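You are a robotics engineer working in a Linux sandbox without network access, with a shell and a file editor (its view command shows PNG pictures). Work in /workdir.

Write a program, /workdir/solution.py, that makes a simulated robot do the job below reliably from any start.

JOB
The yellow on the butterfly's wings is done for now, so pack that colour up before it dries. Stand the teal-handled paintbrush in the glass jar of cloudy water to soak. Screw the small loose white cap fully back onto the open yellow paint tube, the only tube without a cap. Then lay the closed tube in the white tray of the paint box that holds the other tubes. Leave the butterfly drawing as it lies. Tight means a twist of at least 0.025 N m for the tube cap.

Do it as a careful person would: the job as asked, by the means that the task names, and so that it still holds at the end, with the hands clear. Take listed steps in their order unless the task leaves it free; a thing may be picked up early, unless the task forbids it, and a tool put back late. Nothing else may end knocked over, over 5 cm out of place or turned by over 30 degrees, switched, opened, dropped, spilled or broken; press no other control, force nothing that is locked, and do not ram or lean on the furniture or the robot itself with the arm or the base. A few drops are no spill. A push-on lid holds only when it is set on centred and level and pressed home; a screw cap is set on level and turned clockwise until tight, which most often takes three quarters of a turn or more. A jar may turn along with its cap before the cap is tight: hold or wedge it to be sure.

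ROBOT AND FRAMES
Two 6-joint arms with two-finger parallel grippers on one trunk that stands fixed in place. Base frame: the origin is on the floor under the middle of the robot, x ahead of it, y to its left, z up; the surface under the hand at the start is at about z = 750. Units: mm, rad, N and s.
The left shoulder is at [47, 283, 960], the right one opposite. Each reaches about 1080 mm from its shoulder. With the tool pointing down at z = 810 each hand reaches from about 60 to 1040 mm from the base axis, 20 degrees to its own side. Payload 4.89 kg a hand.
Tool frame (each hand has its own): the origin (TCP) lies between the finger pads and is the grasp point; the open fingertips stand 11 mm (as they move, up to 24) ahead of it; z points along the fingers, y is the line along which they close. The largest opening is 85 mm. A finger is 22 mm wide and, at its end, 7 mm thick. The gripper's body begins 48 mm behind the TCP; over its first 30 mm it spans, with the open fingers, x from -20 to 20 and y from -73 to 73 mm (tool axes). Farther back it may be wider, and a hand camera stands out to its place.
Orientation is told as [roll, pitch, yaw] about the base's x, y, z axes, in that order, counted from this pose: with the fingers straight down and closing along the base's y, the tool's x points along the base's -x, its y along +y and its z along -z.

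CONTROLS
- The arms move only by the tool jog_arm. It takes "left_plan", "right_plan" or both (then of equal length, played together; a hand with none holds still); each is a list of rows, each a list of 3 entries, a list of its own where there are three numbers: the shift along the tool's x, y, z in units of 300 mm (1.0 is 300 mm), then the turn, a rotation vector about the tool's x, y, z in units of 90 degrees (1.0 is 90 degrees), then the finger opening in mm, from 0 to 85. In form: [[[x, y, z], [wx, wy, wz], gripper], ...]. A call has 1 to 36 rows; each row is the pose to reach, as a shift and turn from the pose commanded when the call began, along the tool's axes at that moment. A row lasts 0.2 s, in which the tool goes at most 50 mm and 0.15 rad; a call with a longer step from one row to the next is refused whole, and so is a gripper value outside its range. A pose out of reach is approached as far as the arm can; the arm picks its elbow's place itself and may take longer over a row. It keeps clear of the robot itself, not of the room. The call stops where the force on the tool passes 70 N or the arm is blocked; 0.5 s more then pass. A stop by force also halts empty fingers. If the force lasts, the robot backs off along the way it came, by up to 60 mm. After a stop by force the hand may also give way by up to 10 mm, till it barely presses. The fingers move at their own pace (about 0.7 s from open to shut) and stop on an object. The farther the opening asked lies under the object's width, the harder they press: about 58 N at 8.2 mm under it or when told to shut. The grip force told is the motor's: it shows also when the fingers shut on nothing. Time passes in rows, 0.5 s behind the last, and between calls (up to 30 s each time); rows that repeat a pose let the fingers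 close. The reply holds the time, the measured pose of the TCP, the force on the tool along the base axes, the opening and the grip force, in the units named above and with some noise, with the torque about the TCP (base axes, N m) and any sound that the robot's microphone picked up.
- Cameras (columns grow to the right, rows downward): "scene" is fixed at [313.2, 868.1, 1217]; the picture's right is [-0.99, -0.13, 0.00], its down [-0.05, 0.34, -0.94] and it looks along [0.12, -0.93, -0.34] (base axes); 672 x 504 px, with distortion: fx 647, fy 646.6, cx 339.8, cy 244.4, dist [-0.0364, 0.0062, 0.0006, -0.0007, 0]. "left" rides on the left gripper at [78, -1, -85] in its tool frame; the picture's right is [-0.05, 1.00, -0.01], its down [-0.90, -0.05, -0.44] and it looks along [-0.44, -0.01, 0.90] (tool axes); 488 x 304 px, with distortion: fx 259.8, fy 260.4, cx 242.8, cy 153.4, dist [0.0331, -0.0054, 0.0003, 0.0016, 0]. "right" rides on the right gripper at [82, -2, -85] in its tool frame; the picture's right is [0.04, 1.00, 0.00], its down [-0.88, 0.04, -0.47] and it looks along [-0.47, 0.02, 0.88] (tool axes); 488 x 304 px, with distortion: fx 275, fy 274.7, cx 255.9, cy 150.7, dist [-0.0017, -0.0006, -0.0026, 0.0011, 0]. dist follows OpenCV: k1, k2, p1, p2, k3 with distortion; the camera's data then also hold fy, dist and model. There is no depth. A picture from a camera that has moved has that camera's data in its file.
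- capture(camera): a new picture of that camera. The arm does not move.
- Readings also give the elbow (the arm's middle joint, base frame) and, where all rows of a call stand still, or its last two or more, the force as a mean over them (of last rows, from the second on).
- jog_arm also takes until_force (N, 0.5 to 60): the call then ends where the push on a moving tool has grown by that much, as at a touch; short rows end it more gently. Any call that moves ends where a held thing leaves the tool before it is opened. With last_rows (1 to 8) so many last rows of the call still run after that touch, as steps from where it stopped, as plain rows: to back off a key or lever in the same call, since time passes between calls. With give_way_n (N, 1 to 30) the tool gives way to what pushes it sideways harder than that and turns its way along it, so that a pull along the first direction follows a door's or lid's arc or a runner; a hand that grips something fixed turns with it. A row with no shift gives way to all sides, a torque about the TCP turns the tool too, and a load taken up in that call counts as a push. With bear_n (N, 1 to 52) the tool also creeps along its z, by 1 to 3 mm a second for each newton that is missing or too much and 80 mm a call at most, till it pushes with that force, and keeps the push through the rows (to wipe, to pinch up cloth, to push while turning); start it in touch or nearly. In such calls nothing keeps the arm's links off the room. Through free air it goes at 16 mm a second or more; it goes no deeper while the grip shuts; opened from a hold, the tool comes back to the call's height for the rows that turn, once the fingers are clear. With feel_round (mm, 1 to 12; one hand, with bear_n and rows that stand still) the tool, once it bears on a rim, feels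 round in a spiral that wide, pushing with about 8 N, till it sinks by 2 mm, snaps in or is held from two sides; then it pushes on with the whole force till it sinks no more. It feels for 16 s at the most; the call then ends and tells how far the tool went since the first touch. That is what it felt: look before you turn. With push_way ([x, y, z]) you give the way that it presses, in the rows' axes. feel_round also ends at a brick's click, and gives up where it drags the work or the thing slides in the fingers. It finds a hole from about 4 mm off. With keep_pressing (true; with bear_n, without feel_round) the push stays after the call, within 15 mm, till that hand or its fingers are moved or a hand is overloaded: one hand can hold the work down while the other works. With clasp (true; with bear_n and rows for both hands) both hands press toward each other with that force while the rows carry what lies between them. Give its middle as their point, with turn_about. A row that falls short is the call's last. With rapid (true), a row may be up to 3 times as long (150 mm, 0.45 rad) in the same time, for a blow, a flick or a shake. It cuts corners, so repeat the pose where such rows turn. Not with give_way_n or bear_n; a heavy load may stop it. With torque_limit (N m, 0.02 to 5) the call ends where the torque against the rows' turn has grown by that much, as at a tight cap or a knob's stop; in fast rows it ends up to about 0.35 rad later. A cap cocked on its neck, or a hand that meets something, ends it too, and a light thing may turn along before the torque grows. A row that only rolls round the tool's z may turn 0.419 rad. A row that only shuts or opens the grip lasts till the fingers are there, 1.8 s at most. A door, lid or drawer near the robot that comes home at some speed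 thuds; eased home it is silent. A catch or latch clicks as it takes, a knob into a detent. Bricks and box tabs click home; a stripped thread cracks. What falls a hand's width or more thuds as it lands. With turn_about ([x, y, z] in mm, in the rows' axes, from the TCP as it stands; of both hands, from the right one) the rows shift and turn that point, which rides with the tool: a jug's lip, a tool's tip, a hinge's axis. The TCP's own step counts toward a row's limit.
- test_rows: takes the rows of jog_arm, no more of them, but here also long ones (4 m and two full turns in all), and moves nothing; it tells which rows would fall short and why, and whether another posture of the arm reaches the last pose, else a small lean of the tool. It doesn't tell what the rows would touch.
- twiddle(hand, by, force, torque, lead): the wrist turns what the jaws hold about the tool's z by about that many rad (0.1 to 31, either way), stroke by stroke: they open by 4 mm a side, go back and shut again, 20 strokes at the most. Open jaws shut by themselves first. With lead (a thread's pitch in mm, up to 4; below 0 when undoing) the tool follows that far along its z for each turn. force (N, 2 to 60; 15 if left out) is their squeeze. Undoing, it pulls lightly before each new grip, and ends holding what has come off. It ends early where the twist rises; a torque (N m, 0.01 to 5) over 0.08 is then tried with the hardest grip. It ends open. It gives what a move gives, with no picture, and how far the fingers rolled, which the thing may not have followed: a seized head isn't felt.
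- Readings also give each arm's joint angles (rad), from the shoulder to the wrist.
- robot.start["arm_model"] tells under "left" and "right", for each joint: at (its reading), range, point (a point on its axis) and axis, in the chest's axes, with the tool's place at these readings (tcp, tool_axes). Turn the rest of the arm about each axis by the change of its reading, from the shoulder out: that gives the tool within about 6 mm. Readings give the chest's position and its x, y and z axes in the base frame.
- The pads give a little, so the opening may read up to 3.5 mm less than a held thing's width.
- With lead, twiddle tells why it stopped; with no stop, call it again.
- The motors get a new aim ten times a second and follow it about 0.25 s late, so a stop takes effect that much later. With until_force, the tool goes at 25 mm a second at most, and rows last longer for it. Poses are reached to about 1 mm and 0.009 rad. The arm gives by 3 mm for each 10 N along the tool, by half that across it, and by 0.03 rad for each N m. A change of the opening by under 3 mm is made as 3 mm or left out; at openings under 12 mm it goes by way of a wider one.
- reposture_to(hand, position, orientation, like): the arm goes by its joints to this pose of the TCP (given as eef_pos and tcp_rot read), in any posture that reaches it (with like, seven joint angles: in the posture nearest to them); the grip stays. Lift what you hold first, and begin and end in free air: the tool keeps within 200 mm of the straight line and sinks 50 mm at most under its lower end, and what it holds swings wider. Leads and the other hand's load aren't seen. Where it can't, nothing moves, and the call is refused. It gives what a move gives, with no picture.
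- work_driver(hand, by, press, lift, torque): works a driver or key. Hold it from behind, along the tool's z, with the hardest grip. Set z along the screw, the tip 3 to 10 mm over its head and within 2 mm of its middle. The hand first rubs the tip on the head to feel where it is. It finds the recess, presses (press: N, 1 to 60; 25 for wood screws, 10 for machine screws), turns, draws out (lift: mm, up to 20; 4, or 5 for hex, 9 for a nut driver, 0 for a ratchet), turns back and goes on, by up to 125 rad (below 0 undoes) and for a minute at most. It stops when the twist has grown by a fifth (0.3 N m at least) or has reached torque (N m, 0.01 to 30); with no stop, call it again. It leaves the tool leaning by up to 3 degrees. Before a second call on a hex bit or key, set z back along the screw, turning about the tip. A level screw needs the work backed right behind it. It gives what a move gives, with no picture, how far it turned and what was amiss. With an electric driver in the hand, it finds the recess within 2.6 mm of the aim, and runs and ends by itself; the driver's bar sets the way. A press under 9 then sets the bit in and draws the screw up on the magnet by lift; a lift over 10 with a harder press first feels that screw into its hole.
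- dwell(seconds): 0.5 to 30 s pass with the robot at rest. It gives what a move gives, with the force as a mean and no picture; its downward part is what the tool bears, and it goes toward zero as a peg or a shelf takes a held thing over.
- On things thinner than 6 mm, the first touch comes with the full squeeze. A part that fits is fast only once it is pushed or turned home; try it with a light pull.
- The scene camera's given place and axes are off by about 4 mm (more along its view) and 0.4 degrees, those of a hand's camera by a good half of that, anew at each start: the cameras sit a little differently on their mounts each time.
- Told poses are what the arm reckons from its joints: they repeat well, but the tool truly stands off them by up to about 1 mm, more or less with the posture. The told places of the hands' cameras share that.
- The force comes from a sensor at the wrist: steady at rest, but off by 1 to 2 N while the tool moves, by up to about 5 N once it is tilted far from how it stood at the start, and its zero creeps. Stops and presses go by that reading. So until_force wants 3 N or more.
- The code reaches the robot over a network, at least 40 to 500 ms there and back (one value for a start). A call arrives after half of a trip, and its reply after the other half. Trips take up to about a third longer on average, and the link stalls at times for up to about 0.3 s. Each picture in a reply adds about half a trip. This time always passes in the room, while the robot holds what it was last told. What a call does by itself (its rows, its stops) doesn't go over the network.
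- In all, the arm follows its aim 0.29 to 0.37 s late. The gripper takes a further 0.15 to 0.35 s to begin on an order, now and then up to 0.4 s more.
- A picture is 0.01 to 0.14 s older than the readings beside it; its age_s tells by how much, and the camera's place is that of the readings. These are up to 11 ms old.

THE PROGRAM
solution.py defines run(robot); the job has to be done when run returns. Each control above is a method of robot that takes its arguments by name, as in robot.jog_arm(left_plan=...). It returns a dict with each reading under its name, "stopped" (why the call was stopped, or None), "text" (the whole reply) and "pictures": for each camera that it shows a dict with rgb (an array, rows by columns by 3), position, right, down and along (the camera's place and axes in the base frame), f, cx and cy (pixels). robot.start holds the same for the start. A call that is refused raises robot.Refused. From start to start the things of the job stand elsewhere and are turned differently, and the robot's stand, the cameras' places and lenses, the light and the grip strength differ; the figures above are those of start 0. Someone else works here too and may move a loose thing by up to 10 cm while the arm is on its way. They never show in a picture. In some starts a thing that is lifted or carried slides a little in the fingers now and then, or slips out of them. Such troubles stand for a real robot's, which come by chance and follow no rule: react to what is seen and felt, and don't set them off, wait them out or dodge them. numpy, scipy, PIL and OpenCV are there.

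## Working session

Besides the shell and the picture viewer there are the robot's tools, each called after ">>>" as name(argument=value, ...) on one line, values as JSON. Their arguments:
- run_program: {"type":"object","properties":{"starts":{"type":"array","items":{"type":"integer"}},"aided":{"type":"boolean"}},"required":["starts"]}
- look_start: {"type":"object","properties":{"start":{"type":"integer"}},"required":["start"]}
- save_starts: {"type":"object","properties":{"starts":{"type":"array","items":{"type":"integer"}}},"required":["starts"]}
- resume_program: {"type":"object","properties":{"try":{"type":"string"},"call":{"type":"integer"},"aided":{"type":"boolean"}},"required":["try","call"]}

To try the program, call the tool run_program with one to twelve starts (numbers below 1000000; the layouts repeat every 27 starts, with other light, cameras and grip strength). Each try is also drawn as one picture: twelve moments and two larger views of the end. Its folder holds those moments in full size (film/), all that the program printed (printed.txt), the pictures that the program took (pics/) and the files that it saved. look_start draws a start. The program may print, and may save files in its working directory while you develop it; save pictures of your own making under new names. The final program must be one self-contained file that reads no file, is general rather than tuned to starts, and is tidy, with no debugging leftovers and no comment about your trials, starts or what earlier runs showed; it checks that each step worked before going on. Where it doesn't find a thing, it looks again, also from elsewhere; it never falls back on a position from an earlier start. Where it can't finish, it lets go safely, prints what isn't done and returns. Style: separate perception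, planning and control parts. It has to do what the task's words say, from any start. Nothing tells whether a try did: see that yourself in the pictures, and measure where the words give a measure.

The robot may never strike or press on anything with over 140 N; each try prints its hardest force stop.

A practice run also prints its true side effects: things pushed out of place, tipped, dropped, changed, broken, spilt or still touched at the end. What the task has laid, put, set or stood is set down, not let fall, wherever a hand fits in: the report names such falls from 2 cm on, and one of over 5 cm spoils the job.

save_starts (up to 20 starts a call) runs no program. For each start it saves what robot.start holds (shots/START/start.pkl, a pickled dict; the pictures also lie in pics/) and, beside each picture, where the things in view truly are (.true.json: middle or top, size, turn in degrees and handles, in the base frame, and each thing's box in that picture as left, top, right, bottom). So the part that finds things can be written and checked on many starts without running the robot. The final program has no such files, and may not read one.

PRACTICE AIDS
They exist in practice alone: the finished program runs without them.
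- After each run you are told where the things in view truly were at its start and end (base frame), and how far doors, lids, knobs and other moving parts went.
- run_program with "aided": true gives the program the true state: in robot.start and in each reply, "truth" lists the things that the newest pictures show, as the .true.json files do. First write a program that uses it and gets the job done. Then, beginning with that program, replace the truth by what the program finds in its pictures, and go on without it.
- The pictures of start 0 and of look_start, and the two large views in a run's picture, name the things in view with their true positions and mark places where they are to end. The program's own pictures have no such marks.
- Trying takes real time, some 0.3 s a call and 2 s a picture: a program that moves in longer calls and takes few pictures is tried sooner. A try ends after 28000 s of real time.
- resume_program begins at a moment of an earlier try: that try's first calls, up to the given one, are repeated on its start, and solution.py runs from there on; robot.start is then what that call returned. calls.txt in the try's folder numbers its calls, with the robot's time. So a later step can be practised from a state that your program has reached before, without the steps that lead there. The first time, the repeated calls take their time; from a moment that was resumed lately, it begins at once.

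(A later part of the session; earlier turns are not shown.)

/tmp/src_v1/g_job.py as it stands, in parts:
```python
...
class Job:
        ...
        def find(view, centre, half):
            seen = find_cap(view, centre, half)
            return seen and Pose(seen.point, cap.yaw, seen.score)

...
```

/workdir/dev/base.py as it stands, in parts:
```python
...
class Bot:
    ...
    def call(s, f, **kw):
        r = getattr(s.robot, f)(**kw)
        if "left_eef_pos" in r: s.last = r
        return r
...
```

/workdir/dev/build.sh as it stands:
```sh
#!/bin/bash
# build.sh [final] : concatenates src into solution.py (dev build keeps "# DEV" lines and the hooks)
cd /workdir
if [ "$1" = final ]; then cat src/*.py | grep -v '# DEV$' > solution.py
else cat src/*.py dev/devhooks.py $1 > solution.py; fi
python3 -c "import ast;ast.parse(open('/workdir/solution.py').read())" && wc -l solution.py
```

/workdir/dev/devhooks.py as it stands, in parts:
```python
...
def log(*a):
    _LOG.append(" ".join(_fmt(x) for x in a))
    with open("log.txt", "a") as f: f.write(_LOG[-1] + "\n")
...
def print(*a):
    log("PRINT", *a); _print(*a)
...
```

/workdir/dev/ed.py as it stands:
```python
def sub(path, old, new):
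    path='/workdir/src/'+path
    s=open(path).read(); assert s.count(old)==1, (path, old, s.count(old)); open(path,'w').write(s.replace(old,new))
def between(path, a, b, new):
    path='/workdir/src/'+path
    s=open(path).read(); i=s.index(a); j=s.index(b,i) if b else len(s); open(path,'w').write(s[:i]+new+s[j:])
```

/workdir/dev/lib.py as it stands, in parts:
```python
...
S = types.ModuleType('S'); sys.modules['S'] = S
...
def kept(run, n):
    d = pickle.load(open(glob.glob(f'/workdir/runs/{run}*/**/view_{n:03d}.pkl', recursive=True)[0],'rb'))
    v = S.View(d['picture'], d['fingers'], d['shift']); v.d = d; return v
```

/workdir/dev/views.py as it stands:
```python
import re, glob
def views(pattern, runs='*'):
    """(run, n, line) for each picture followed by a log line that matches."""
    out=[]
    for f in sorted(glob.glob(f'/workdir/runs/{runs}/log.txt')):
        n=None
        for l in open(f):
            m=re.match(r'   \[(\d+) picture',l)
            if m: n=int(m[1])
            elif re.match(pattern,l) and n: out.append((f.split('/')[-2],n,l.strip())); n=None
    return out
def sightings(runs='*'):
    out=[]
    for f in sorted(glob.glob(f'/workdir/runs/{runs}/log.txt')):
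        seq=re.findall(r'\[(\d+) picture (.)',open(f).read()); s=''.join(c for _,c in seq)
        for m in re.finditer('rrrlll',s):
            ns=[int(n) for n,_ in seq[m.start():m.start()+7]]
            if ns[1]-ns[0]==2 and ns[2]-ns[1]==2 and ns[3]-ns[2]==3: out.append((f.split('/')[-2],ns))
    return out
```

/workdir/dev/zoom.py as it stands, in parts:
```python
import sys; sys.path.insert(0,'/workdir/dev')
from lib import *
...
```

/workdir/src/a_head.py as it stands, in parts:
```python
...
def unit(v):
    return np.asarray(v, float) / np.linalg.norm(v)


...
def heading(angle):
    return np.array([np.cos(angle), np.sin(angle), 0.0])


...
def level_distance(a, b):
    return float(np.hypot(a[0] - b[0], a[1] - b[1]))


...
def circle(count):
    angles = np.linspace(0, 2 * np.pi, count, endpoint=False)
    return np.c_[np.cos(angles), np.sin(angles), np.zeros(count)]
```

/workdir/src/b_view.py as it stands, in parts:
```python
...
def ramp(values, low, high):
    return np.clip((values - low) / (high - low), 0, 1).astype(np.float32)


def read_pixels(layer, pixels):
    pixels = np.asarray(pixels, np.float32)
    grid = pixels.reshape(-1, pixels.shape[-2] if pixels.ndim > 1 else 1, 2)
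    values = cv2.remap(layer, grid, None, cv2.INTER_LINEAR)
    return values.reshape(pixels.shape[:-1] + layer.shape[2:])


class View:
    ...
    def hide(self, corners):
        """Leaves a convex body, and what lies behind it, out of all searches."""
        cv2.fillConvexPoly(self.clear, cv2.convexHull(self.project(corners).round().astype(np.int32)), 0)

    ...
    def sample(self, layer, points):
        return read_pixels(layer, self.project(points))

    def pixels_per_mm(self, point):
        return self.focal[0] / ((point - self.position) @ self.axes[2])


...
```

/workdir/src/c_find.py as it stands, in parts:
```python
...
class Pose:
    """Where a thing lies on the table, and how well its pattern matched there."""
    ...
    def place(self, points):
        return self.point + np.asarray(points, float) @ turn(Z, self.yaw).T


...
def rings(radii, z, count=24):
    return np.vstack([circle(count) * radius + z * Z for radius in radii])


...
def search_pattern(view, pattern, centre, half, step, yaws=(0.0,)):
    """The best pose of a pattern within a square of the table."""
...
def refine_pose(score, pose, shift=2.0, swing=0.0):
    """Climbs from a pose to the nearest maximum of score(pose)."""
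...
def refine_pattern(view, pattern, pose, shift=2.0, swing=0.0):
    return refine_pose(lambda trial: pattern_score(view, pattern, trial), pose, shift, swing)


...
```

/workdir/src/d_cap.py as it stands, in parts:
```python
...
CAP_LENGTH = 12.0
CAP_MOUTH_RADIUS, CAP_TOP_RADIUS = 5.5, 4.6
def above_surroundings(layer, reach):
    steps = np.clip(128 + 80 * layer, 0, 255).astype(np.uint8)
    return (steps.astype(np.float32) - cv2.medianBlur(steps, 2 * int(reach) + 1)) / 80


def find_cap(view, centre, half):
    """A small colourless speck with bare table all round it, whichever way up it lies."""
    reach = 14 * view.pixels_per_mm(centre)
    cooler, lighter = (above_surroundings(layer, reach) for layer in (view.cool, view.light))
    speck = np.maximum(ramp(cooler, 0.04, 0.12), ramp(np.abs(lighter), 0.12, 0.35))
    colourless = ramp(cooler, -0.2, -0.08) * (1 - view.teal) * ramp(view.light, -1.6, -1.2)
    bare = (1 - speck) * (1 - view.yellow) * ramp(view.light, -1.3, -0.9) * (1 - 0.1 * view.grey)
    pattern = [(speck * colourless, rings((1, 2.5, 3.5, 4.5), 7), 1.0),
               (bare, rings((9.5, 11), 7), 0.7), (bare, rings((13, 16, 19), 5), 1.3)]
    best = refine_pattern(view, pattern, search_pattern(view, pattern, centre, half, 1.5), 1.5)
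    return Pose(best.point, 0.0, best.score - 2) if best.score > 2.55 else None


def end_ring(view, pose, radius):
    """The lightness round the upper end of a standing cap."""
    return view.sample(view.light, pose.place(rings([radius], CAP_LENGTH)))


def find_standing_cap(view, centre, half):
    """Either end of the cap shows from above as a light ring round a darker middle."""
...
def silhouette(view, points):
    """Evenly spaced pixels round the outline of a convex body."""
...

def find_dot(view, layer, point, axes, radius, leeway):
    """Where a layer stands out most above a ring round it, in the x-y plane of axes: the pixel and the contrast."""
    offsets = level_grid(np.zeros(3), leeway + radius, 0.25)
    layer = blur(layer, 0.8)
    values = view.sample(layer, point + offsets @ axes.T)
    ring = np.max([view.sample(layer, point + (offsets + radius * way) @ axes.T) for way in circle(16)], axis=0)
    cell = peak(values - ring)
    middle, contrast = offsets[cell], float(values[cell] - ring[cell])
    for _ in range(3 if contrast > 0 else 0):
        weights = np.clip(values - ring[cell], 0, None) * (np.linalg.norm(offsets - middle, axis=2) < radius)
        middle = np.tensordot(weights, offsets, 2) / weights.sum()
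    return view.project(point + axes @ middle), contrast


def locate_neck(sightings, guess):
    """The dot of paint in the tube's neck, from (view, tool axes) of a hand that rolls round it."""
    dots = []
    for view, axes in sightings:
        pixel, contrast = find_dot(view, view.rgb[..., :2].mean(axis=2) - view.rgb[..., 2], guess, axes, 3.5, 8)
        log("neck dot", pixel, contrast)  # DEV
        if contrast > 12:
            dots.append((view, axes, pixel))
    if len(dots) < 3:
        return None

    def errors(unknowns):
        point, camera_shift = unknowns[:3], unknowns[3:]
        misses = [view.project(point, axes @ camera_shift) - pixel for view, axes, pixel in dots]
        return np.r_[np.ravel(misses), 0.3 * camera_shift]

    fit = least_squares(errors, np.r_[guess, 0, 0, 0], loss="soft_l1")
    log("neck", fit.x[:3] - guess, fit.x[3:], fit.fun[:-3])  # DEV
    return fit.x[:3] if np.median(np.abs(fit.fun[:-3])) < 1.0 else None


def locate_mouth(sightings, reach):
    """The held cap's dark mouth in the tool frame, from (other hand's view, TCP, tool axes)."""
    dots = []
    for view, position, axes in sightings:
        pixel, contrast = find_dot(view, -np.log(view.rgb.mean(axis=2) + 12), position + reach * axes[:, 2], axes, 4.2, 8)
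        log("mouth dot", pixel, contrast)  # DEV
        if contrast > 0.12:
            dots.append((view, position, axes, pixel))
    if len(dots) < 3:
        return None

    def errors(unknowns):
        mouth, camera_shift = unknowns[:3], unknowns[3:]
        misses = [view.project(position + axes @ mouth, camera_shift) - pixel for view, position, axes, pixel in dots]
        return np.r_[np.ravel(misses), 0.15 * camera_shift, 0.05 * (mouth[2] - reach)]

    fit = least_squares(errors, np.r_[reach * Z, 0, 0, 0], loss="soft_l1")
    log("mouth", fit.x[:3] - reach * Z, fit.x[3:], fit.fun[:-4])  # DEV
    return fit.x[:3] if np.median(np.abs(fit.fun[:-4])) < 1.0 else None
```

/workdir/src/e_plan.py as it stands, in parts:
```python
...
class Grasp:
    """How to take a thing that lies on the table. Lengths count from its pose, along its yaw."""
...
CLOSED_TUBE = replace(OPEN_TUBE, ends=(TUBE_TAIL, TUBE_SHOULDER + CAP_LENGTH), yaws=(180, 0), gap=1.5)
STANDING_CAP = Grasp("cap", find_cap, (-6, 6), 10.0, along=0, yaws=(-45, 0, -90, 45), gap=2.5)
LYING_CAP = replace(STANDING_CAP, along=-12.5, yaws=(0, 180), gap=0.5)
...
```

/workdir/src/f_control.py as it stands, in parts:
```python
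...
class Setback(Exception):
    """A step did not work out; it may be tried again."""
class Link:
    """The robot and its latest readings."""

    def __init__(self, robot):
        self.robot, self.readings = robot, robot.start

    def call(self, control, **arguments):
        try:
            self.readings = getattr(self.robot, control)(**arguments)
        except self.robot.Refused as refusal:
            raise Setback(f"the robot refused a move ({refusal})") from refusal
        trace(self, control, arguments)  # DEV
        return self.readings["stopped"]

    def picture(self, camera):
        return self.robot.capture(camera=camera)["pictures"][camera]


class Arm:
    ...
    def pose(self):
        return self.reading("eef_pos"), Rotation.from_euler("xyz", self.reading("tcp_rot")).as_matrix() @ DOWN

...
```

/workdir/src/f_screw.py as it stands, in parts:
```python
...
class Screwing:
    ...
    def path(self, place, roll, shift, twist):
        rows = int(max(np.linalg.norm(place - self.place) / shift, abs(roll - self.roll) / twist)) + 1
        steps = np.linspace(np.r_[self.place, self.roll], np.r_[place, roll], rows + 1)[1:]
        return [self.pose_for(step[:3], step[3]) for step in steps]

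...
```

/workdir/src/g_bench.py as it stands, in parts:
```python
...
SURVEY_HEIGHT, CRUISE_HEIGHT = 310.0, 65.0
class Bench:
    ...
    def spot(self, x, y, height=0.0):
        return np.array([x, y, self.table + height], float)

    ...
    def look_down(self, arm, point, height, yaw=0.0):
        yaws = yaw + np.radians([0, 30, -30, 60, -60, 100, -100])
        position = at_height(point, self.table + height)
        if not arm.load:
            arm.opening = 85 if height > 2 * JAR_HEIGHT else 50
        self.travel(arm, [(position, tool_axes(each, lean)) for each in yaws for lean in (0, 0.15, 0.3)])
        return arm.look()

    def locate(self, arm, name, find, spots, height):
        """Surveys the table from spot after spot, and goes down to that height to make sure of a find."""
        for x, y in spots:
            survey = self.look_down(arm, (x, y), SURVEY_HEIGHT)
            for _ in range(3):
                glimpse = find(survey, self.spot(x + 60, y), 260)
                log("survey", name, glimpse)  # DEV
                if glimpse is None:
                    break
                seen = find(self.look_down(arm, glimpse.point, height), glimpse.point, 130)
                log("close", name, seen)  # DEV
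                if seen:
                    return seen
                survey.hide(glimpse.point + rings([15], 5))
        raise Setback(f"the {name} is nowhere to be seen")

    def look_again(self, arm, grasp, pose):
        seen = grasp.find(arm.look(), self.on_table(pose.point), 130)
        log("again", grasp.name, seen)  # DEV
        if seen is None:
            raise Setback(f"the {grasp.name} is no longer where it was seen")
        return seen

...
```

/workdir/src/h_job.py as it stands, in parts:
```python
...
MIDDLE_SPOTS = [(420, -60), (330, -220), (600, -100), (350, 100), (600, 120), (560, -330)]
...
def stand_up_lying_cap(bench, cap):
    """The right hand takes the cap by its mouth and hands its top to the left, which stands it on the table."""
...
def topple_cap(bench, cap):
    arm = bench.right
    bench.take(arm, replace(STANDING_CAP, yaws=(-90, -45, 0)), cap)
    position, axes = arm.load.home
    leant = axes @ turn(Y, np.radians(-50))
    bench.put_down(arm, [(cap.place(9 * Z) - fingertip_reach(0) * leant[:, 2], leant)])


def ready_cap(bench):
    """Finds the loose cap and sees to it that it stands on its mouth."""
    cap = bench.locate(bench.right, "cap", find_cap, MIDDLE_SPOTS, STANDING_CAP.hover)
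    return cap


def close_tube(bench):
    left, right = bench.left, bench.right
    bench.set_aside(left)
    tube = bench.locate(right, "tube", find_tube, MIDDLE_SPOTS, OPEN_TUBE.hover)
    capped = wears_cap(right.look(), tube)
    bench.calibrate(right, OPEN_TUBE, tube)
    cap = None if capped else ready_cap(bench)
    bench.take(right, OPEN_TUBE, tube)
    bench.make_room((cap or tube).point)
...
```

```bash
cd /workdir && python3 - <<'E'
import sys; sys.path.insert(0,'dev')
from ed import *
between('d_cap.py','    bare = (1 - speck)','def end_ring','''    bare = (1 - speck) * (1 - view.yellow) * ramp(view.light, -1.3, -0.9)
    paper = ramp(view.cool, 0.15, 0.3)
    fits = []
    for ground in (bare * (1 - paper), 0.95 * bare * paper):
        pattern = [(speck * colourless, rings((1, 2.5, 3.5, 4.5), 7), 1.0),
                   (ground, rings((9.5, 11), 7), 0.7), (ground, rings((13, 16, 19), 5), 1.3)]
        fits.append(refine_pattern(view, pattern, search_pattern(view, pattern, centre, half, 1.5), 1.5))
    best = max(fits, key=lambda pose: pose.score)
    return best if best.score > 2.5 else None


''')
sub('d_cap.py','def find_dot(','''def lying_cap_rims(margin):
    across = circle(24) @ [Y, Z, X]
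    return np.vstack([side * (CAP_LENGTH / 2 + margin) * X + radius * Z + (radius + margin) * across
                      for side, radius in ((-1, CAP_MOUTH_RADIUS), (1, CAP_TOP_RADIUS))])


def fit_lying_cap(view, point, yaws):
    """For each yaw, where the cap's outline and its dark ends match best."""
    reach = 14 * view.pixels_per_mm(point)
    cooler, lighter = (above_surroundings(layer, reach) for layer in (view.cool, view.light))
    body = ramp(cooler, 0, max(view.sample(cooler, point + rings((1, 2, 3), 8)).mean(), 0.05))
    dark = ramp(-lighter, 0.2, 1.2)
    solid = np.maximum(body, ramp(-lighter, 0.4, 0.8))

    def score(pose):
        total = sum(weight * read_pixels(solid, silhouette(view, pose.place(lying_cap_rims(margin)))).mean()
                    for margin, weight in ((-0.7, 1.0), (0.7, -1.0)))
        facing = unit(view.position - pose.point) @ heading(pose.yaw)
        end = [CAP_LENGTH / 2, 0, CAP_TOP_RADIUS] if facing > 0 else [-CAP_LENGTH / 2, 0, CAP_MOUTH_RADIUS]
        return total + abs(facing) * view.sample(dark, pose.place(end + np.arange(-2, 3)[:, None] * Y)).mean()

    return [refine_pose(score, Pose(point, yaw), 0.8) for yaw in yaws]


def study_cap(views, point):
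    """From views all round: "upright", "inverted" or "lying" with the cap's pose, or None if it is no cap."""
    finds = [(view, find_standing_cap(view, point, 40)) for view in views]
    finds = [(view, pose) for view, pose in finds if pose and level_distance(pose.point, point) < 10]
    if len(finds) < max(2, len(views) - 1):
        return None
    log("ring", [round(pose.score, 2) for _, pose in finds])  # DEV
    if min(pose.score for _, pose in finds) > 0.17:
        broad = np.mean([end_ring(view, pose, 5.0) - end_ring(view, pose, 1.5) for view, pose in finds])
        log("broad", broad)  # DEV
        return "inverted" if broad > 0.55 else "upright", Pose(np.mean([pose.point for _, pose in finds], axis=0))
    yaws = np.radians(np.arange(0, 360, 7.5))
    fits = max(zip(*(fit_lying_cap(view, point, yaws) for view, _ in finds)),
               key=lambda poses: sum(pose.score for pose in poses))
    return "lying", Pose(np.mean([pose.point for pose in fits], axis=0), fits[0].yaw)


def find_dot(''')
sub('e_plan.py','Grasp("cap", find_cap,','Grasp("cap", find_standing_cap,')
between('h_job.py','def ready_cap','def close_tube','''def inspect_cap(bench):
    for speck in bench.finds(bench.right, find_cap, MIDDLE_SPOTS, STANDING_CAP.hover):
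        result = study_cap(bench.look_round(bench.right, speck.point, 50), speck.point)
        log("cap", *(result or [None]))  # DEV
        if result:
            return result
    raise Setback("the cap is nowhere to be seen")


def ready_cap(bench):
    """Finds the loose cap and sees to it that it stands on its mouth."""
    for _ in range(6):
        stance, cap = inspect_cap(bench)
        if stance == "upright":
            return cap
        if stance == "lying":
            stand_up_lying_cap(bench, cap)
        else:
            topple_cap(bench, cap)
    raise Setback("the cap does not come to stand on its mouth")


''')
between('g_bench.py','    def locate(','    def look_again','''    def look_round(self, arm, point, height):
        views = []
        for yaw in np.radians([135, 45, -45, -135]):
            with suppress(Setback):
                views.append(self.look_down(arm, point, height, yaw))
        return views

    def finds(self, arm, find, spots, height):
        """Surveys the table from spot after spot, and goes down to that height to make sure of each find."""
        for x, y in spots:
            with suppress(Setback):
                survey = self.look_down(arm, (x, y), SURVEY_HEIGHT)
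                for _ in range(3):
                    glimpse = find(survey, self.spot(x + 60, y), 260)
                    log("survey", find.__name__[5:], glimpse)  # DEV
                    if glimpse is None:
                        break
                    seen = find(self.look_down(arm, glimpse.point, height), glimpse.point, 130)
                    log("close", find.__name__[5:], seen)  # DEV
                    if seen:
                        yield seen
                    survey.hide(glimpse.point + rings([15], 5))

    def locate(self, arm, name, find, spots, height):
        for seen in self.finds(arm, find, spots, height):
            return seen
        raise Setback(f"the {name} is nowhere to be seen")

''')
E
cat > /tmp/t.py <<'E'
import sys,time; sys.path.insert(0,'/workdir/dev')
from lib import *
from views import *
L=views(r'(close|again) cap <','017*')
msgs=[]; S.log=lambda *a: msgs.append(' '.join(str(np.round(x,2)) if not isinstance(x,str) else x for x in a))
for i in range(len(L)-3):
    g=L[i:i+4]
    if g[0][2].startswith('close') and all(x[2].startswith('again') for x in g[1:]):
        vs=[kept(r,n) for r,n,_ in g]; l=g[0][2]; p=np.array(eval(l[l.index('['):l.index(']')+1]))
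        p=S.find_cap(vs[0],p,40).point; t=time.time(); msgs.clear()
        r=S.study_cap(vs,p); print(g[0][0][-1],g[0][1],r and (r[0],r[1].point[:2].round(1),round(np.degrees(r[1].yaw))),*msgs,round(time.time()-t,1))
for r,ns in sightings('01[4-7]*'):
    vs=[kept(r,n) for n in ns]; P=[(np.array(v.d['readings']['left_eef_pos']),S.Rotation.from_euler('xyz',v.d['readings']['left_tcp_rot']).as_matrix()@S.DOWN) for v in vs]
    msgs.clear(); m=S.locate_mouth([(v,*p) for v,p in zip(vs[:3],P)],26.7)
    k=7 if ns[6]-ns[5]==2 else 6
    n=S.locate_neck([(v,p[1]) for v,p in zip(vs[3:k],P[3:k])],P[3][0]+P[3][1][:,2]*(26.7+18))
    print(r[2],r[-1],ns[0],'mouth',[x.split()[-1] for x in msgs if x.startswith('mouth dot')],m,'neck',[x.split()[-1][:2] for x in msgs if x.startswith('neck dot')],[x.split('] [')[-1] for x in msgs if x.startswith('neck [')])
E
python3 /tmp/t.py | tr -d "'" | cut -c1-190
```

```text
2 60 (upright, array([ 457.8, -102.3]), 0) ring [0.42 0.3  0.4  0.37] broad 0.34 0.3
2 147 (lying, array([ 587.2, -117.7]), 308) ring [0.14 0.04 0.17 0.02] 3.4
2 225 (lying, array([ 579.3, -111. ]), 322) ring [0.16 0.07 0.01 0.01] 3.5
2 317 (lying, array([ 580.6, -111.9]), 315) ring [0.16 0.02 0.07 0.01] 3.5
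2 426 (lying, array([ 578.2, -110.1]), 315) ring [0.14 0.03 0.22 0.01] 3.5
2 519 (lying, array([ 577.3, -108.7]), 315) ring [0.12 0.02 0.21 0.01] 3.3
2 596 (lying, array([585.9, -91.4]), 285) ring [0.22 0.03 0.14 0.02] 3.5
4 63 (upright, array([ 501.6, -124.7]), 0) ring [0.38 0.28 0.3  0.33] broad 0.22 0.3
4 137 (lying, array([ 442.1, -153.3]), 322) ring [0.07 0.08 0.01 0.02] 3.2
4 238 (lying, array([ 440., -153.]), 315) ring [0.13 0.08 0.1  0.03] 3.2
4 308 (lying, array([ 439.9, -153.6]), 315) ring [0.08 0.03 0.11 0.03] 3.2
4 406 (lying, array([ 436.9, -150.1]), 315) ring [0.01 0.09 0.13 0.02] 3.2
4 481 (lying, array([ 432.8, -146. ]), 315) ring [0.01 0.09 0.12 0.03] 3.1
4 585 (lying, array([ 430.9, -143.3]), 315) ring [0.01 0.03 0.15 0.02] 3.1
5 61 (upright, array([ 503. , -166.7]), 0) ring [0.31 0.25 0.27 0.28] broad 0.33 0.3
5 356 (inverted, array([ 541. , -137.5]), 0) ring [0.7  0.49 0.71 0.69] broad 1.06 0.3
5 469 (inverted, array([ 541.8, -136.9]), 0) ring [0.66 0.6  0.79 0.75] broad 1.12 0.3
7 59 (upright, array([ 464.4, -136.5]), 0) ring [0.28 0.34 0.31 0.35] broad 0.3 0.3
7 154 (lying, array([ 275.1, -114.3]), 285) ring [0.07 0.02 0.02 0.11] 3.5
7 226 (lying, array([ 274.5, -117.1]), 315) ring [0.07 0.02 0.08 0.02] 3.2
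7 304 (lying, array([ 275.5, -114.5]), 308) ring [0.08 0.09 0.08 0.02] 3.2
7 406 (lying, array([ 272.6, -113.6]), 315) ring [0.08 0.02 0.1  0.02] 3.2
7 504 (lying, array([ 272.1, -113.5]), 315) ring [0.07 0.02 0.12 0.02] 3.4
7 605 (lying, array([ 267.5, -112.8]), 315) ring [0.02 0.03 0.02 0.03] 3.5
6 0 86 mouth [1.22, 1.11, 1.24] [ 0.56 -0.15 28.37] neck [84, 52, 75, 80] [-0.01  0.02 -0.02  0.14  0.16 -0.1  -0.13 -0.06]]
6 2 84 mouth [1.37, 1.32, 1.27] [ 0.63 -0.04 27.93] neck [77, 77, 69, 81] [-0.11  0.06  0.01  0.11  0.14  0.   -0.03 -0.18]]
6 6 84 mouth [1.04, 1.04, 1.12] [-0.95 -0.   28.17] neck [76, 69, 80, 58] [-0.23 -0.01 -0.17  0.02  0.19  0.48  0.21 -0.5 ]]
7 2 276 mouth [0.32, 0.19, 0.28] [ 0.95  1.17 22.48] neck [90, 66, 74, 64] [-0.15  0.04  0.01 -0.03 -0.02  0.17  0.13 -0.19]]
7 2 385 mouth [0.14, 0.27, 0.23] None neck [84, 70, 80, 79] [-0.14 -0.11  0.09  0.27  0.03 -0.23 -0.    0.07]]
7 2 478 mouth [0.24, 0.22, 0.4] [ 2.76  2.15 21.09] neck [88, 75, 82, 86] [-0.1  -0.1  -0.01  0.32  0.16 -0.24 -0.12  0.01]]
7 2 654 mouth [0.09, 0.31, 0.18] None neck [22, 64, 98, 54] [ 0.24 -0.09  0.04 -0.03 -0.14 -0.31 -0.16  0.45]]
7 4 197 mouth [0.29, 0.24, 0.17] [ 5.09  7.38 23.01] neck [94, 68, 10, 87] [ 0.04 -0.05  0.11  0.03 -0.12 -0.18  0.01  0.21]]
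7 4 365 mouth [0.4, 0.29, 0.2] [-3.94  6.25 28.03] neck [10, 79, 11, 95] [ 0.01 -0.25 -0.17 -0.02 -0.06  0.19  0.2   0.07]]
7 4 544 mouth [0.13, 0.21, 0.17] None neck [89, 82, 77, 84] [-0.11  0.11 -0.05  0.07  0.21  0.11 -0.05 -0.3 ]]
7 4 647 mouth [0.14, 0.15, 0.13] [ 0.38  3.91 25.04] neck [89, 80, 83, 55] [ 0.29 -0.24 -0.16 -0.41 -0.41  0.23  0.27  0.44]]
7 5 420 mouth [0.56, 0.57, 0.74] [-2.54  2.77 26.16] neck [62, 48, 41, 47] [-0.15  0.03 -0.12  0.14  0.29  0.19  0.01 -0.38]]
7 5 525 mouth [0.69, 0.69, 0.84] [-2.45  3.   26.05] neck [72, 67, 51, 53] [-0.02  0.05  0.09  0.18  0.12 -0.25 -0.16  0.02]]
7 7 116 mouth [1.2, 1.1, 1.22] [-0.07 -0.03 26.75] neck [75, 58, 50] [-0.2  -0.02  0.18  0.25  0.01 -0.23]]
7 7 363 mouth [0.23, 0.18, 0.33] [ 4.    0.77 21.63] neck [67, 48, 59, 46] [ 0.17 -0.07 -0.29  0.1   0.35  0.05 -0.19 -0.09]]
7 7 461 mouth [0.11, 0.13, 0.18] None neck [75, 59, 47, 51] [-0.08  0.01  0.02  0.19  0.16 -0.11 -0.09 -0.09]]
7 7 562 mouth [0.14, 0.14, 0.36] [ 3.86  0.82 21.98] neck [63, 47, 67, 67] [-0.11 -0.26 -0.03  0.19  0.04  0.03  0.2   0.02]]
7 7 681 mouth [0.17, 0.41, 0.21] [-3.25  4.22 24.09] neck [71, 57, 54, 52] [-0.14 -0.11  0.06  0.09 -0.02  0.05  0.2  -0.04]]
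```

```bash
cd /workdir && sed -i 's/contrast > 0.12/contrast > 0.5/' src/d_cap.py && sed -i 's/broad > 0.55/broad > 0.65/' src/d_cap.py && dev/build.sh && cat > dev/sum.sh <<'E'
#!/bin/bash
# one compact paragraph a try
for d in /workdir/runs/$1*; do echo "== $(basename $d)"; grep -E "^(grip|mouth \[|neck in|bear|twist|jar stayed|brush in|wears|cap |handed|tray again|lowered|in slot|PRINT|camera shift)|left the tool|passed its limit|heard" $d/log.txt | sed -E 's/; the commanded pose[^|]*//; s/^grip (\w+) [0-9.]+ ([0-9.]+)0 ([0-9.]+)0 .*/\1 \2\/\3/; s/^bear \[[^]]*\] \[.*, ([-0-9.]+)\] RF.*/b\1/; s/^twist ([-0-9.]+) at ([0-9.]+).*/T\1@\2/; s/^mouth (\[[^]]*\]).*/m\1/; s/^neck in hand /n/; s/^camera shift /c/; s/stopped in row/row/; s/the held thing left the tool/LEFT/; s/^ +//; s/^tray again <\[[^]]*\]/tray/' | tr '\n' ';' ; echo; done
E
chmod +x dev/sum.sh
```

```text
1540 solution.py
```

>>> run_program(starts=[2,4,5,7])

```text
start 2: the program ran to its end; ended at 874 s after 376 calls; force stops 0; side effects: none; picture: runs/020_start2/film.png
truly, at the start (base frame, mm): teal paintbrush middle [491.0, 249.0, 754.0], turned 3.0 degrees; water jar middle [365.0, 330.0, 797.0], turned 100.0 degrees; lemon yellow paint tube middle [452.0, -3.0, 756.0], turned -89.0 degrees; moulded tube tray middle [868.0, -293.0, 758.0], turned -89.0 degrees; butterfly drawing middle [783.0, -64.0, 751.0], its own corners [[632.0, 38.0, 752.0], [637.0, -172.0, 752.0], [934.0, -166.0, 752.0], [929.0, 44.0, 752.0]], 100% lying open; tube cap middle [458.0, -102.0, 757.0], turned -45.0 degrees; paint-stained palette middle [677.0, -315.0, 759.0], turned -63.0 degrees; tube cap middle [791.0, -223.0, 760.0], turned 91.0 degrees; tube cap middle [790.0, -240.0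, 760.0], turned 91.0 degrees; tube cap middle [790.0, -257.0, 760.0], turned 91.0 degrees; eraser middle [543.0, 175.0, 756.0], turned -64.0 degrees; tube cap middle [791.0, -274.0, 760.0], turned 91.0 degrees; tube cap middle [791.0, -291.0, 760.0], turned 91.0 degrees; crimson lake paint tube middle [827.0, -222.0, 760.0], turned 91.0 degrees; scarlet lake paint tube middle [826.0, -239.0, 760.0], turned 91.0 degrees; tube cap middle [792.0, -308.0, 760.0], turned 91.0 degrees
truly, at the end (base frame, mm): teal paintbrush middle [361.0, 353.0, 839.0], turned 20.0 degrees; water jar middle [365.0, 330.0, 797.0], turned 100.0 degrees; lemon yellow paint tube middle [910.0, -219.0, 760.0], turned 91.0 degrees; moulded tube tray middle [868.0, -293.0, 758.0], turned -89.0 degrees; butterfly drawing middle [783.0, -64.0, 751.0], its own corners [[632.0, 38.0, 752.0], [637.0, -172.0, 752.0], [934.0, -166.0, 752.0], [929.0, 44.0, 752.0]], 100% lying open; colour test sheet middle [658.0, 332.0, 751.0], its own corners [[544.0, 392.0, 752.0], [564.0, 245.0, 752.0], [772.0, 273.0, 752.0], [752.0, 420.0, 752.0]], 100% lying open; eraser middle [543.0, 175.0, 756.0], turned -64.0 degrees; paint-stained palette middle [677.0, -315.0, 759.0], turned -63.0 degrees; ruler middle [706.0, 512.0, 752.0], turned 29.0 degrees; mixing dish middle [739.0, -507.0, 761.0], turned -120.0 degrees; cotton rag middle [660.0, -631.0, 756.0], its own corners [[576.0, -592.0, 752.0], [580.0, -695.0, 771.0], [723.0, -634.0, 765.0], [738.0, -561.0, 752.0]], 53% lying open
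Setback: the cap is not in the fingers.

start 4: the program ran to its end; ended at 553 s after 265 calls; force stops 0; side effects: none; picture: runs/020_start4/film.png
truly, at the start (base frame, mm): teal paintbrush middle [535.0, 237.0, 756.0], turned 3.0 degrees; water jar middle [414.0, 106.0, 798.0], turned 10.0 degrees; lemon yellow paint tube middle [495.0, -16.0, 757.0], turned -89.0 degrees; moulded tube tray middle [910.0, -307.0, 759.0], turned -89.0 degrees; butterfly drawing middle [826.0, -77.0, 753.0], its own corners [[676.0, 25.0, 753.0], [680.0, -185.0, 753.0], [977.0, -179.0, 753.0], [973.0, 30.0, 753.0]], 100% lying open; paint-stained palette middle [712.0, -325.0, 761.0], turned -77.0 degrees; eraser middle [649.0, 203.0, 758.0], turned -112.0 degrees; tube cap middle [833.0, -305.0, 762.0], turned 91.0 degrees; tube cap middle [834.0, -322.0, 762.0], turned 91.0 degrees; tube cap middle [834.0, -339.0, 762.0], turned 91.0 degrees; tube cap middle [833.0, -288.0, 762.0], turned 91.0 degrees; tube cap middle [832.0, -271.0, 762.0], turned 91.0 degrees; tube cap middle [834.0, -356.0, 762.0], turned 91.0 degrees; tube cap middle [832.0, -254.0, 762.0], turned 91.0 degrees; tube cap middle [835.0, -373.0, 762.0], turned 91.0 degrees; mixing dish middle [722.0, -497.0, 763.0], turned -65.0 degrees
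truly, at the end (base frame, mm): teal paintbrush middle [406.0, 128.0, 840.0], turned 31.0 degrees; water jar middle [414.0, 106.0, 798.0], turned 10.0 degrees; lemon yellow paint tube middle [953.0, -234.0, 761.0], turned 91.0 degrees; moulded tube tray middle [910.0, -307.0, 759.0], turned -89.0 degrees; butterfly drawing middle [826.0, -77.0, 753.0], its own corners [[676.0, 25.0, 753.0], [680.0, -185.0, 753.0], [977.0, -179.0, 753.0], [973.0, 30.0, 753.0]], 100% lying open; colour test sheet middle [702.0, 319.0, 753.0], its own corners [[588.0, 379.0, 753.0], [608.0, 232.0, 753.0], [816.0, 260.0, 753.0], [796.0, 406.0, 753.0]], 100% lying open; eraser middle [649.0, 203.0, 758.0], turned -112.0 degrees; paint-stained palette middle [712.0, -325.0, 761.0], turned -77.0 degrees; ruler middle [706.0, 498.0, 754.0], turned 14.0 degrees; mixing dish middle [722.0, -497.0, 763.0], turned -65.0 degrees
Setback: the fingers missed the cap.

start 5: the program ran to its end; ended at 463 s after 228 calls; force stops 0; side effects: none; picture: runs/020_start5/film.png
truly, at the start (base frame, mm): teal paintbrush middle [571.0, 176.0, 753.0], turned 177.0 degrees; water jar middle [504.0, 404.0, 796.0], turned 39.0 degrees; lemon yellow paint tube middle [489.0, -66.0, 755.0], turned -96.0 degrees; moulded tube tray middle [858.0, -414.0, 757.0], turned -97.0 degrees; butterfly drawing middle [808.0, -175.0, 750.0], its own corners [[673.0, -52.0, 751.0], [647.0, -261.0, 751.0], [942.0, -297.0, 751.0], [968.0, -89.0, 751.0]], 100% lying open; tube cap middle [504.0, -166.0, 756.0], turned -138.0 degrees; eraser middle [637.0, 89.0, 755.0], turned -105.0 degrees; colour test sheet middle [740.0, 235.0, 750.0], its own corners [[636.0, 310.0, 751.0], [635.0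, 162.0, 751.0], [845.0, 160.0, 751.0], [846.0, 308.0, 751.0]], 100% lying open; paint-stained palette middle [666.0, -400.0, 759.0], turned -139.0 degrees; tube cap middle [792.0, -333.0, 759.0], turned 83.0 degrees; tube cap middle [789.0, -350.0, 759.0], turned 83.0 degrees; tube cap middle [786.0, -367.0, 759.0], turned 83.0 degrees; tube cap middle [785.0, -384.0, 759.0], turned 83.0 degrees; crimson lake paint tube middle [828.0, -338.0, 759.0], turned 83.0 degrees; scarlet lake paint tube middle [825.0, -355.0, 759.0], turned 83.0 degrees; tube cap middle [782.0, -401.0, 759.0], turned 83.0 degrees
truly, at the end (base frame, mm): teal paintbrush middle [503.0, 427.0, 838.0], turned 116.0 degrees; water jar middle [504.0, 404.0, 796.0], turned 39.0 degrees; lemon yellow paint tube middle [911.0, -347.0, 760.0], turned 83.0 degrees; moulded tube tray middle [858.0, -414.0, 757.0], turned -97.0 degrees; butterfly drawing middle [808.0, -175.0, 750.0], its own corners [[673.0, -52.0, 751.0], [647.0, -261.0, 751.0], [942.0, -297.0, 751.0], [968.0, -89.0, 751.0]], 100% lying open; paint-stained palette middle [666.0, -400.0, 759.0], turned -139.0 degrees; mixing dish middle [705.0, -585.0, 761.0], turned -84.0 degrees; colour test sheet middle [740.0, 235.0, 750.0], its own corners [[636.0, 310.0, 751.0], [635.0, 162.0, 751.0], [845.0, 160.0, 751.0], [846.0, 308.0, 751.0]], 100% lying open; tube cap middle [782.0, -401.0, 759.0], turned 83.0 degrees; tube cap middle [778.0, -435.0, 759.0], turned 83.0 degrees; tube cap middle [781.0, -418.0, 759.0], turned 83.0 degrees; tube cap middle [776.0, -452.0, 759.0], turned 83.0 degrees

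start 7: the program ran to its end; ended at 510 s after 282 calls; force stops 0; side effects: none; picture: runs/020_start7/film.png
truly, at the start (base frame, mm): teal paintbrush middle [527.0, 216.0, 753.0], turned -5.0 degrees; water jar middle [361.0, 265.0, 796.0], turned -38.0 degrees; lemon yellow paint tube middle [457.0, -30.0, 755.0], turned -97.0 degrees; moulded tube tray middle [833.0, -370.0, 757.0], turned -96.0 degrees; butterfly drawing middle [778.0, -131.0, 750.0], its own corners [[641.0, -11.0, 751.0], [619.0, -220.0, 751.0], [914.0, -251.0, 751.0], [936.0, -42.0, 751.0]], 100% lying open; tube cap middle [465.0, -136.0, 756.0], turned -127.0 degrees; eraser middle [599.0, 165.0, 755.0], turned -78.0 degrees; paint-stained palette middle [635.0, -376.0, 758.0], turned -135.0 degrees; tube cap middle [765.0, -290.0, 759.0], turned 84.0 degrees; tube cap middle [762.0, -307.0, 759.0], turned 84.0 degrees; tube cap middle [760.0, -324.0, 759.0], turned 84.0 degrees; colour test sheet middle [703.0, 278.0, 750.0], its own corners [[598.0, 351.0, 751.0], [599.0, 203.0, 751.0], [809.0, 204.0, 751.0], [808.0, 352.0, 751.0]], 100% lying open; tube cap middle [759.0, -341.0, 759.0], turned 84.0 degrees
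truly, at the end (base frame, mm): teal paintbrush middle [352.0, 286.0, 837.0], turned 18.0 degrees; water jar middle [361.0, 265.0, 796.0], turned -38.0 degrees; lemon yellow paint tube middle [881.0, -303.0, 759.0], turned 85.0 degrees; moulded tube tray middle [833.0, -370.0, 757.0], turned -96.0 degrees; butterfly drawing middle [778.0, -131.0, 750.0], its own corners [[641.0, -11.0, 751.0], [619.0, -220.0, 751.0], [914.0, -251.0, 751.0], [936.0, -42.0, 751.0]], 100% lying open; paint-stained palette middle [635.0, -376.0, 758.0], turned -135.0 degrees; eraser middle [599.0, 165.0, 755.0], turned -78.0 degrees; colour test sheet middle [703.0, 278.0, 750.0], its own corners [[598.0, 351.0, 751.0], [599.0, 203.0, 751.0], [809.0, 204.0, 751.0], [808.0, 352.0, 751.0]], 100% lying open; mixing dish middle [687.0, -552.0, 760.0], turned -49.0 degrees; tube cap middle [751.0, -409.0, 759.0], turned 84.0 degrees; tube cap middle [753.0, -392.0, 759.0], turned 84.0 degrees; tube cap middle [750.0, -426.0, 759.0], turned 84.0 degrees; tube cap middle [755.0, -375.0, 759.0], turned 84.0 degrees; tube cap middle [756.0, -358.0, 759.0], turned 84.0 degrees; tube cap middle [759.0, -341.0, 759.0], turned 84.0 degrees; tube cap middle [760.0, -324.0, 759.0], turned 84.0 degrees
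Setback: the tube is not in the fingers.
```

```bash
cd /workdir && dev/sum.sh 020
```

```text
== 020_start2
brush 6.6/29.5;jar stayed 0.99;brush in jar 1.00;wears cap 0.11;c[0.46, 0.47, 0.0];cap upright <[458.6, -101.2, 751.5] 0.0d s=0.00>;tube 15.6/5.7;c[-0.18, 2.9, 0.0];cap 10.5/55.3;[92 t=214.6] row 15 (left hand): LEFT| w 5.90 15.60 f 0.20 4.90;PRINT Setback: the cap is not in the fingers.;wears cap 0.11;c[0.1, 0.46, 0.0];cap lying <[530.0, -124.3, 751.3] 165.0d s=0.00>;cap 10.5/56.0;handed 9.40 25.70 [0.2, -5.8, -1.7];cap upright <[530.8, -123.2, 751.3] 0.0d s=0.00>;tube 16.0/4.3;c[-0.05, 2.91, 0.0];cap 10.5/33.2;m[-0.16, 0.02, 0.15];n[-17.24, 0.36, 16.78];b-0.0;b0.0;b0.4;b3.1;b3.7;b4.2;T0.015@3.56;T0.065@3.61;tube 16.0/5.0;tray 0.9d s=0.87> [0.02, 1.62, 0.0];lowered False [-0.11, 0.53, -0.44] 15.60 2.60 [0.6, -0.7, 1.2];in slot 0.94;
== 020_start4
brush 6.8/86.2;jar stayed 0.97;brush in jar 1.00;wears cap 0.17;c[-0.71, 0.39, 0.0];cap upright <[501.9, -125.1, 752.9] 0.0d s=0.00>;tube 15.1/10.7;c[-1.7, 0.69, 0.0];cap 10.4/54.9;m[-0.6, -0.01, 2.98];n[-19.94, 0.05, 16.96];b-2.2;b-1.9;b-1.7;PRINT Setback: the fingers missed the cap.;wears cap 1.00;c[-0.74, 0.22, 0.0];tube 15.5/5.5;T0.089@3.60;tube 15.1/10.8;tray 0.9d s=0.86> [-0.3, 0.99, 0.0];lowered False [-0.11, -0.44, 0.84] 15.10 10.60 [-0.2, 0.7, 0.8];in slot 1.00;
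== 020_start5
brush 6.8/55.6;jar stayed 1.00;brush in jar 1.00;wears cap 0.16;c[-3.84, -0.72, 0.0];cap upright <[503.9, -166.4, 750.4] 0.0d s=0.00>;tube 15.9/4.6;c[-1.54, 4.6, 0.0];cap 10.4/31.0;m[-0.03, 0.03, 0.15];n[-18.85, 0.66, 17.5];b3.3;b3.8;b3.8;T0.055@3.58;T0.101@3.63;tube 15.9/5.1;tray 352.6d s=0.85> [0.65, 0.78, 0.0];lowered False [-0.29, 0.02, -0.22] 15.90 4.90 [0.8, 0.2, -1.4];in slot 0.84;
== 020_start7
brush 6.8/76.3;jar stayed 0.99;brush in jar 1.00;wears cap 0.09;c[-2.85, 1.43, 0.0];cap upright <[464.4, -136.7, 750.6] 0.0d s=0.00>;tube 15.2/10.4;c[-1.22, 1.32, 0.0];cap 10.4/43.6;m[-0.56, -0.11, 0.19];n[-18.35, 0.27, 16.46];b2.4;b2.4;b2.7;T0.078@3.59;[181 t=323.8] row 16 (right hand): LEFT| w 22.40 10.40 f 0.10 0.20;PRINT Setback: the tube is not in the fingers.;wears cap 0.99;c[-2.94, 1.32, 0.0];tube 15.6/4.3;T0.072@0.08;tube 15.9/4.0;tray 353.6d s=0.87> [0.99, 0.96, 0.0];lowered False [-0.12, 0.06, 0.08] 15.90 4.60 [0.3, 0.9, 0.8];in slot 0.98;
```

```bash
cd /workdir && ls && ls runs | tail -20 && wc -l src/*.py
```

```text
dev
pics
runs
shots
solution.py
src
start0
015_start1
015_start2
015_start3
016_start0
016_start2
016_start4
016_start5
016_start6
016_start7
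017_start2
017_start4
017_start5
017_start7
018_start4
019_start2
019_start5
020_start2
020_start4
020_start5
020_start7
   63 src/a_head.py
  115 src/b_view.py
  296 src/c_find.py
  153 src/d_cap.py
  170 src/e_plan.py
  152 src/f_control.py
  175 src/f_screw.py
  168 src/g_bench.py
  214 src/h_job.py
 1506 total
```

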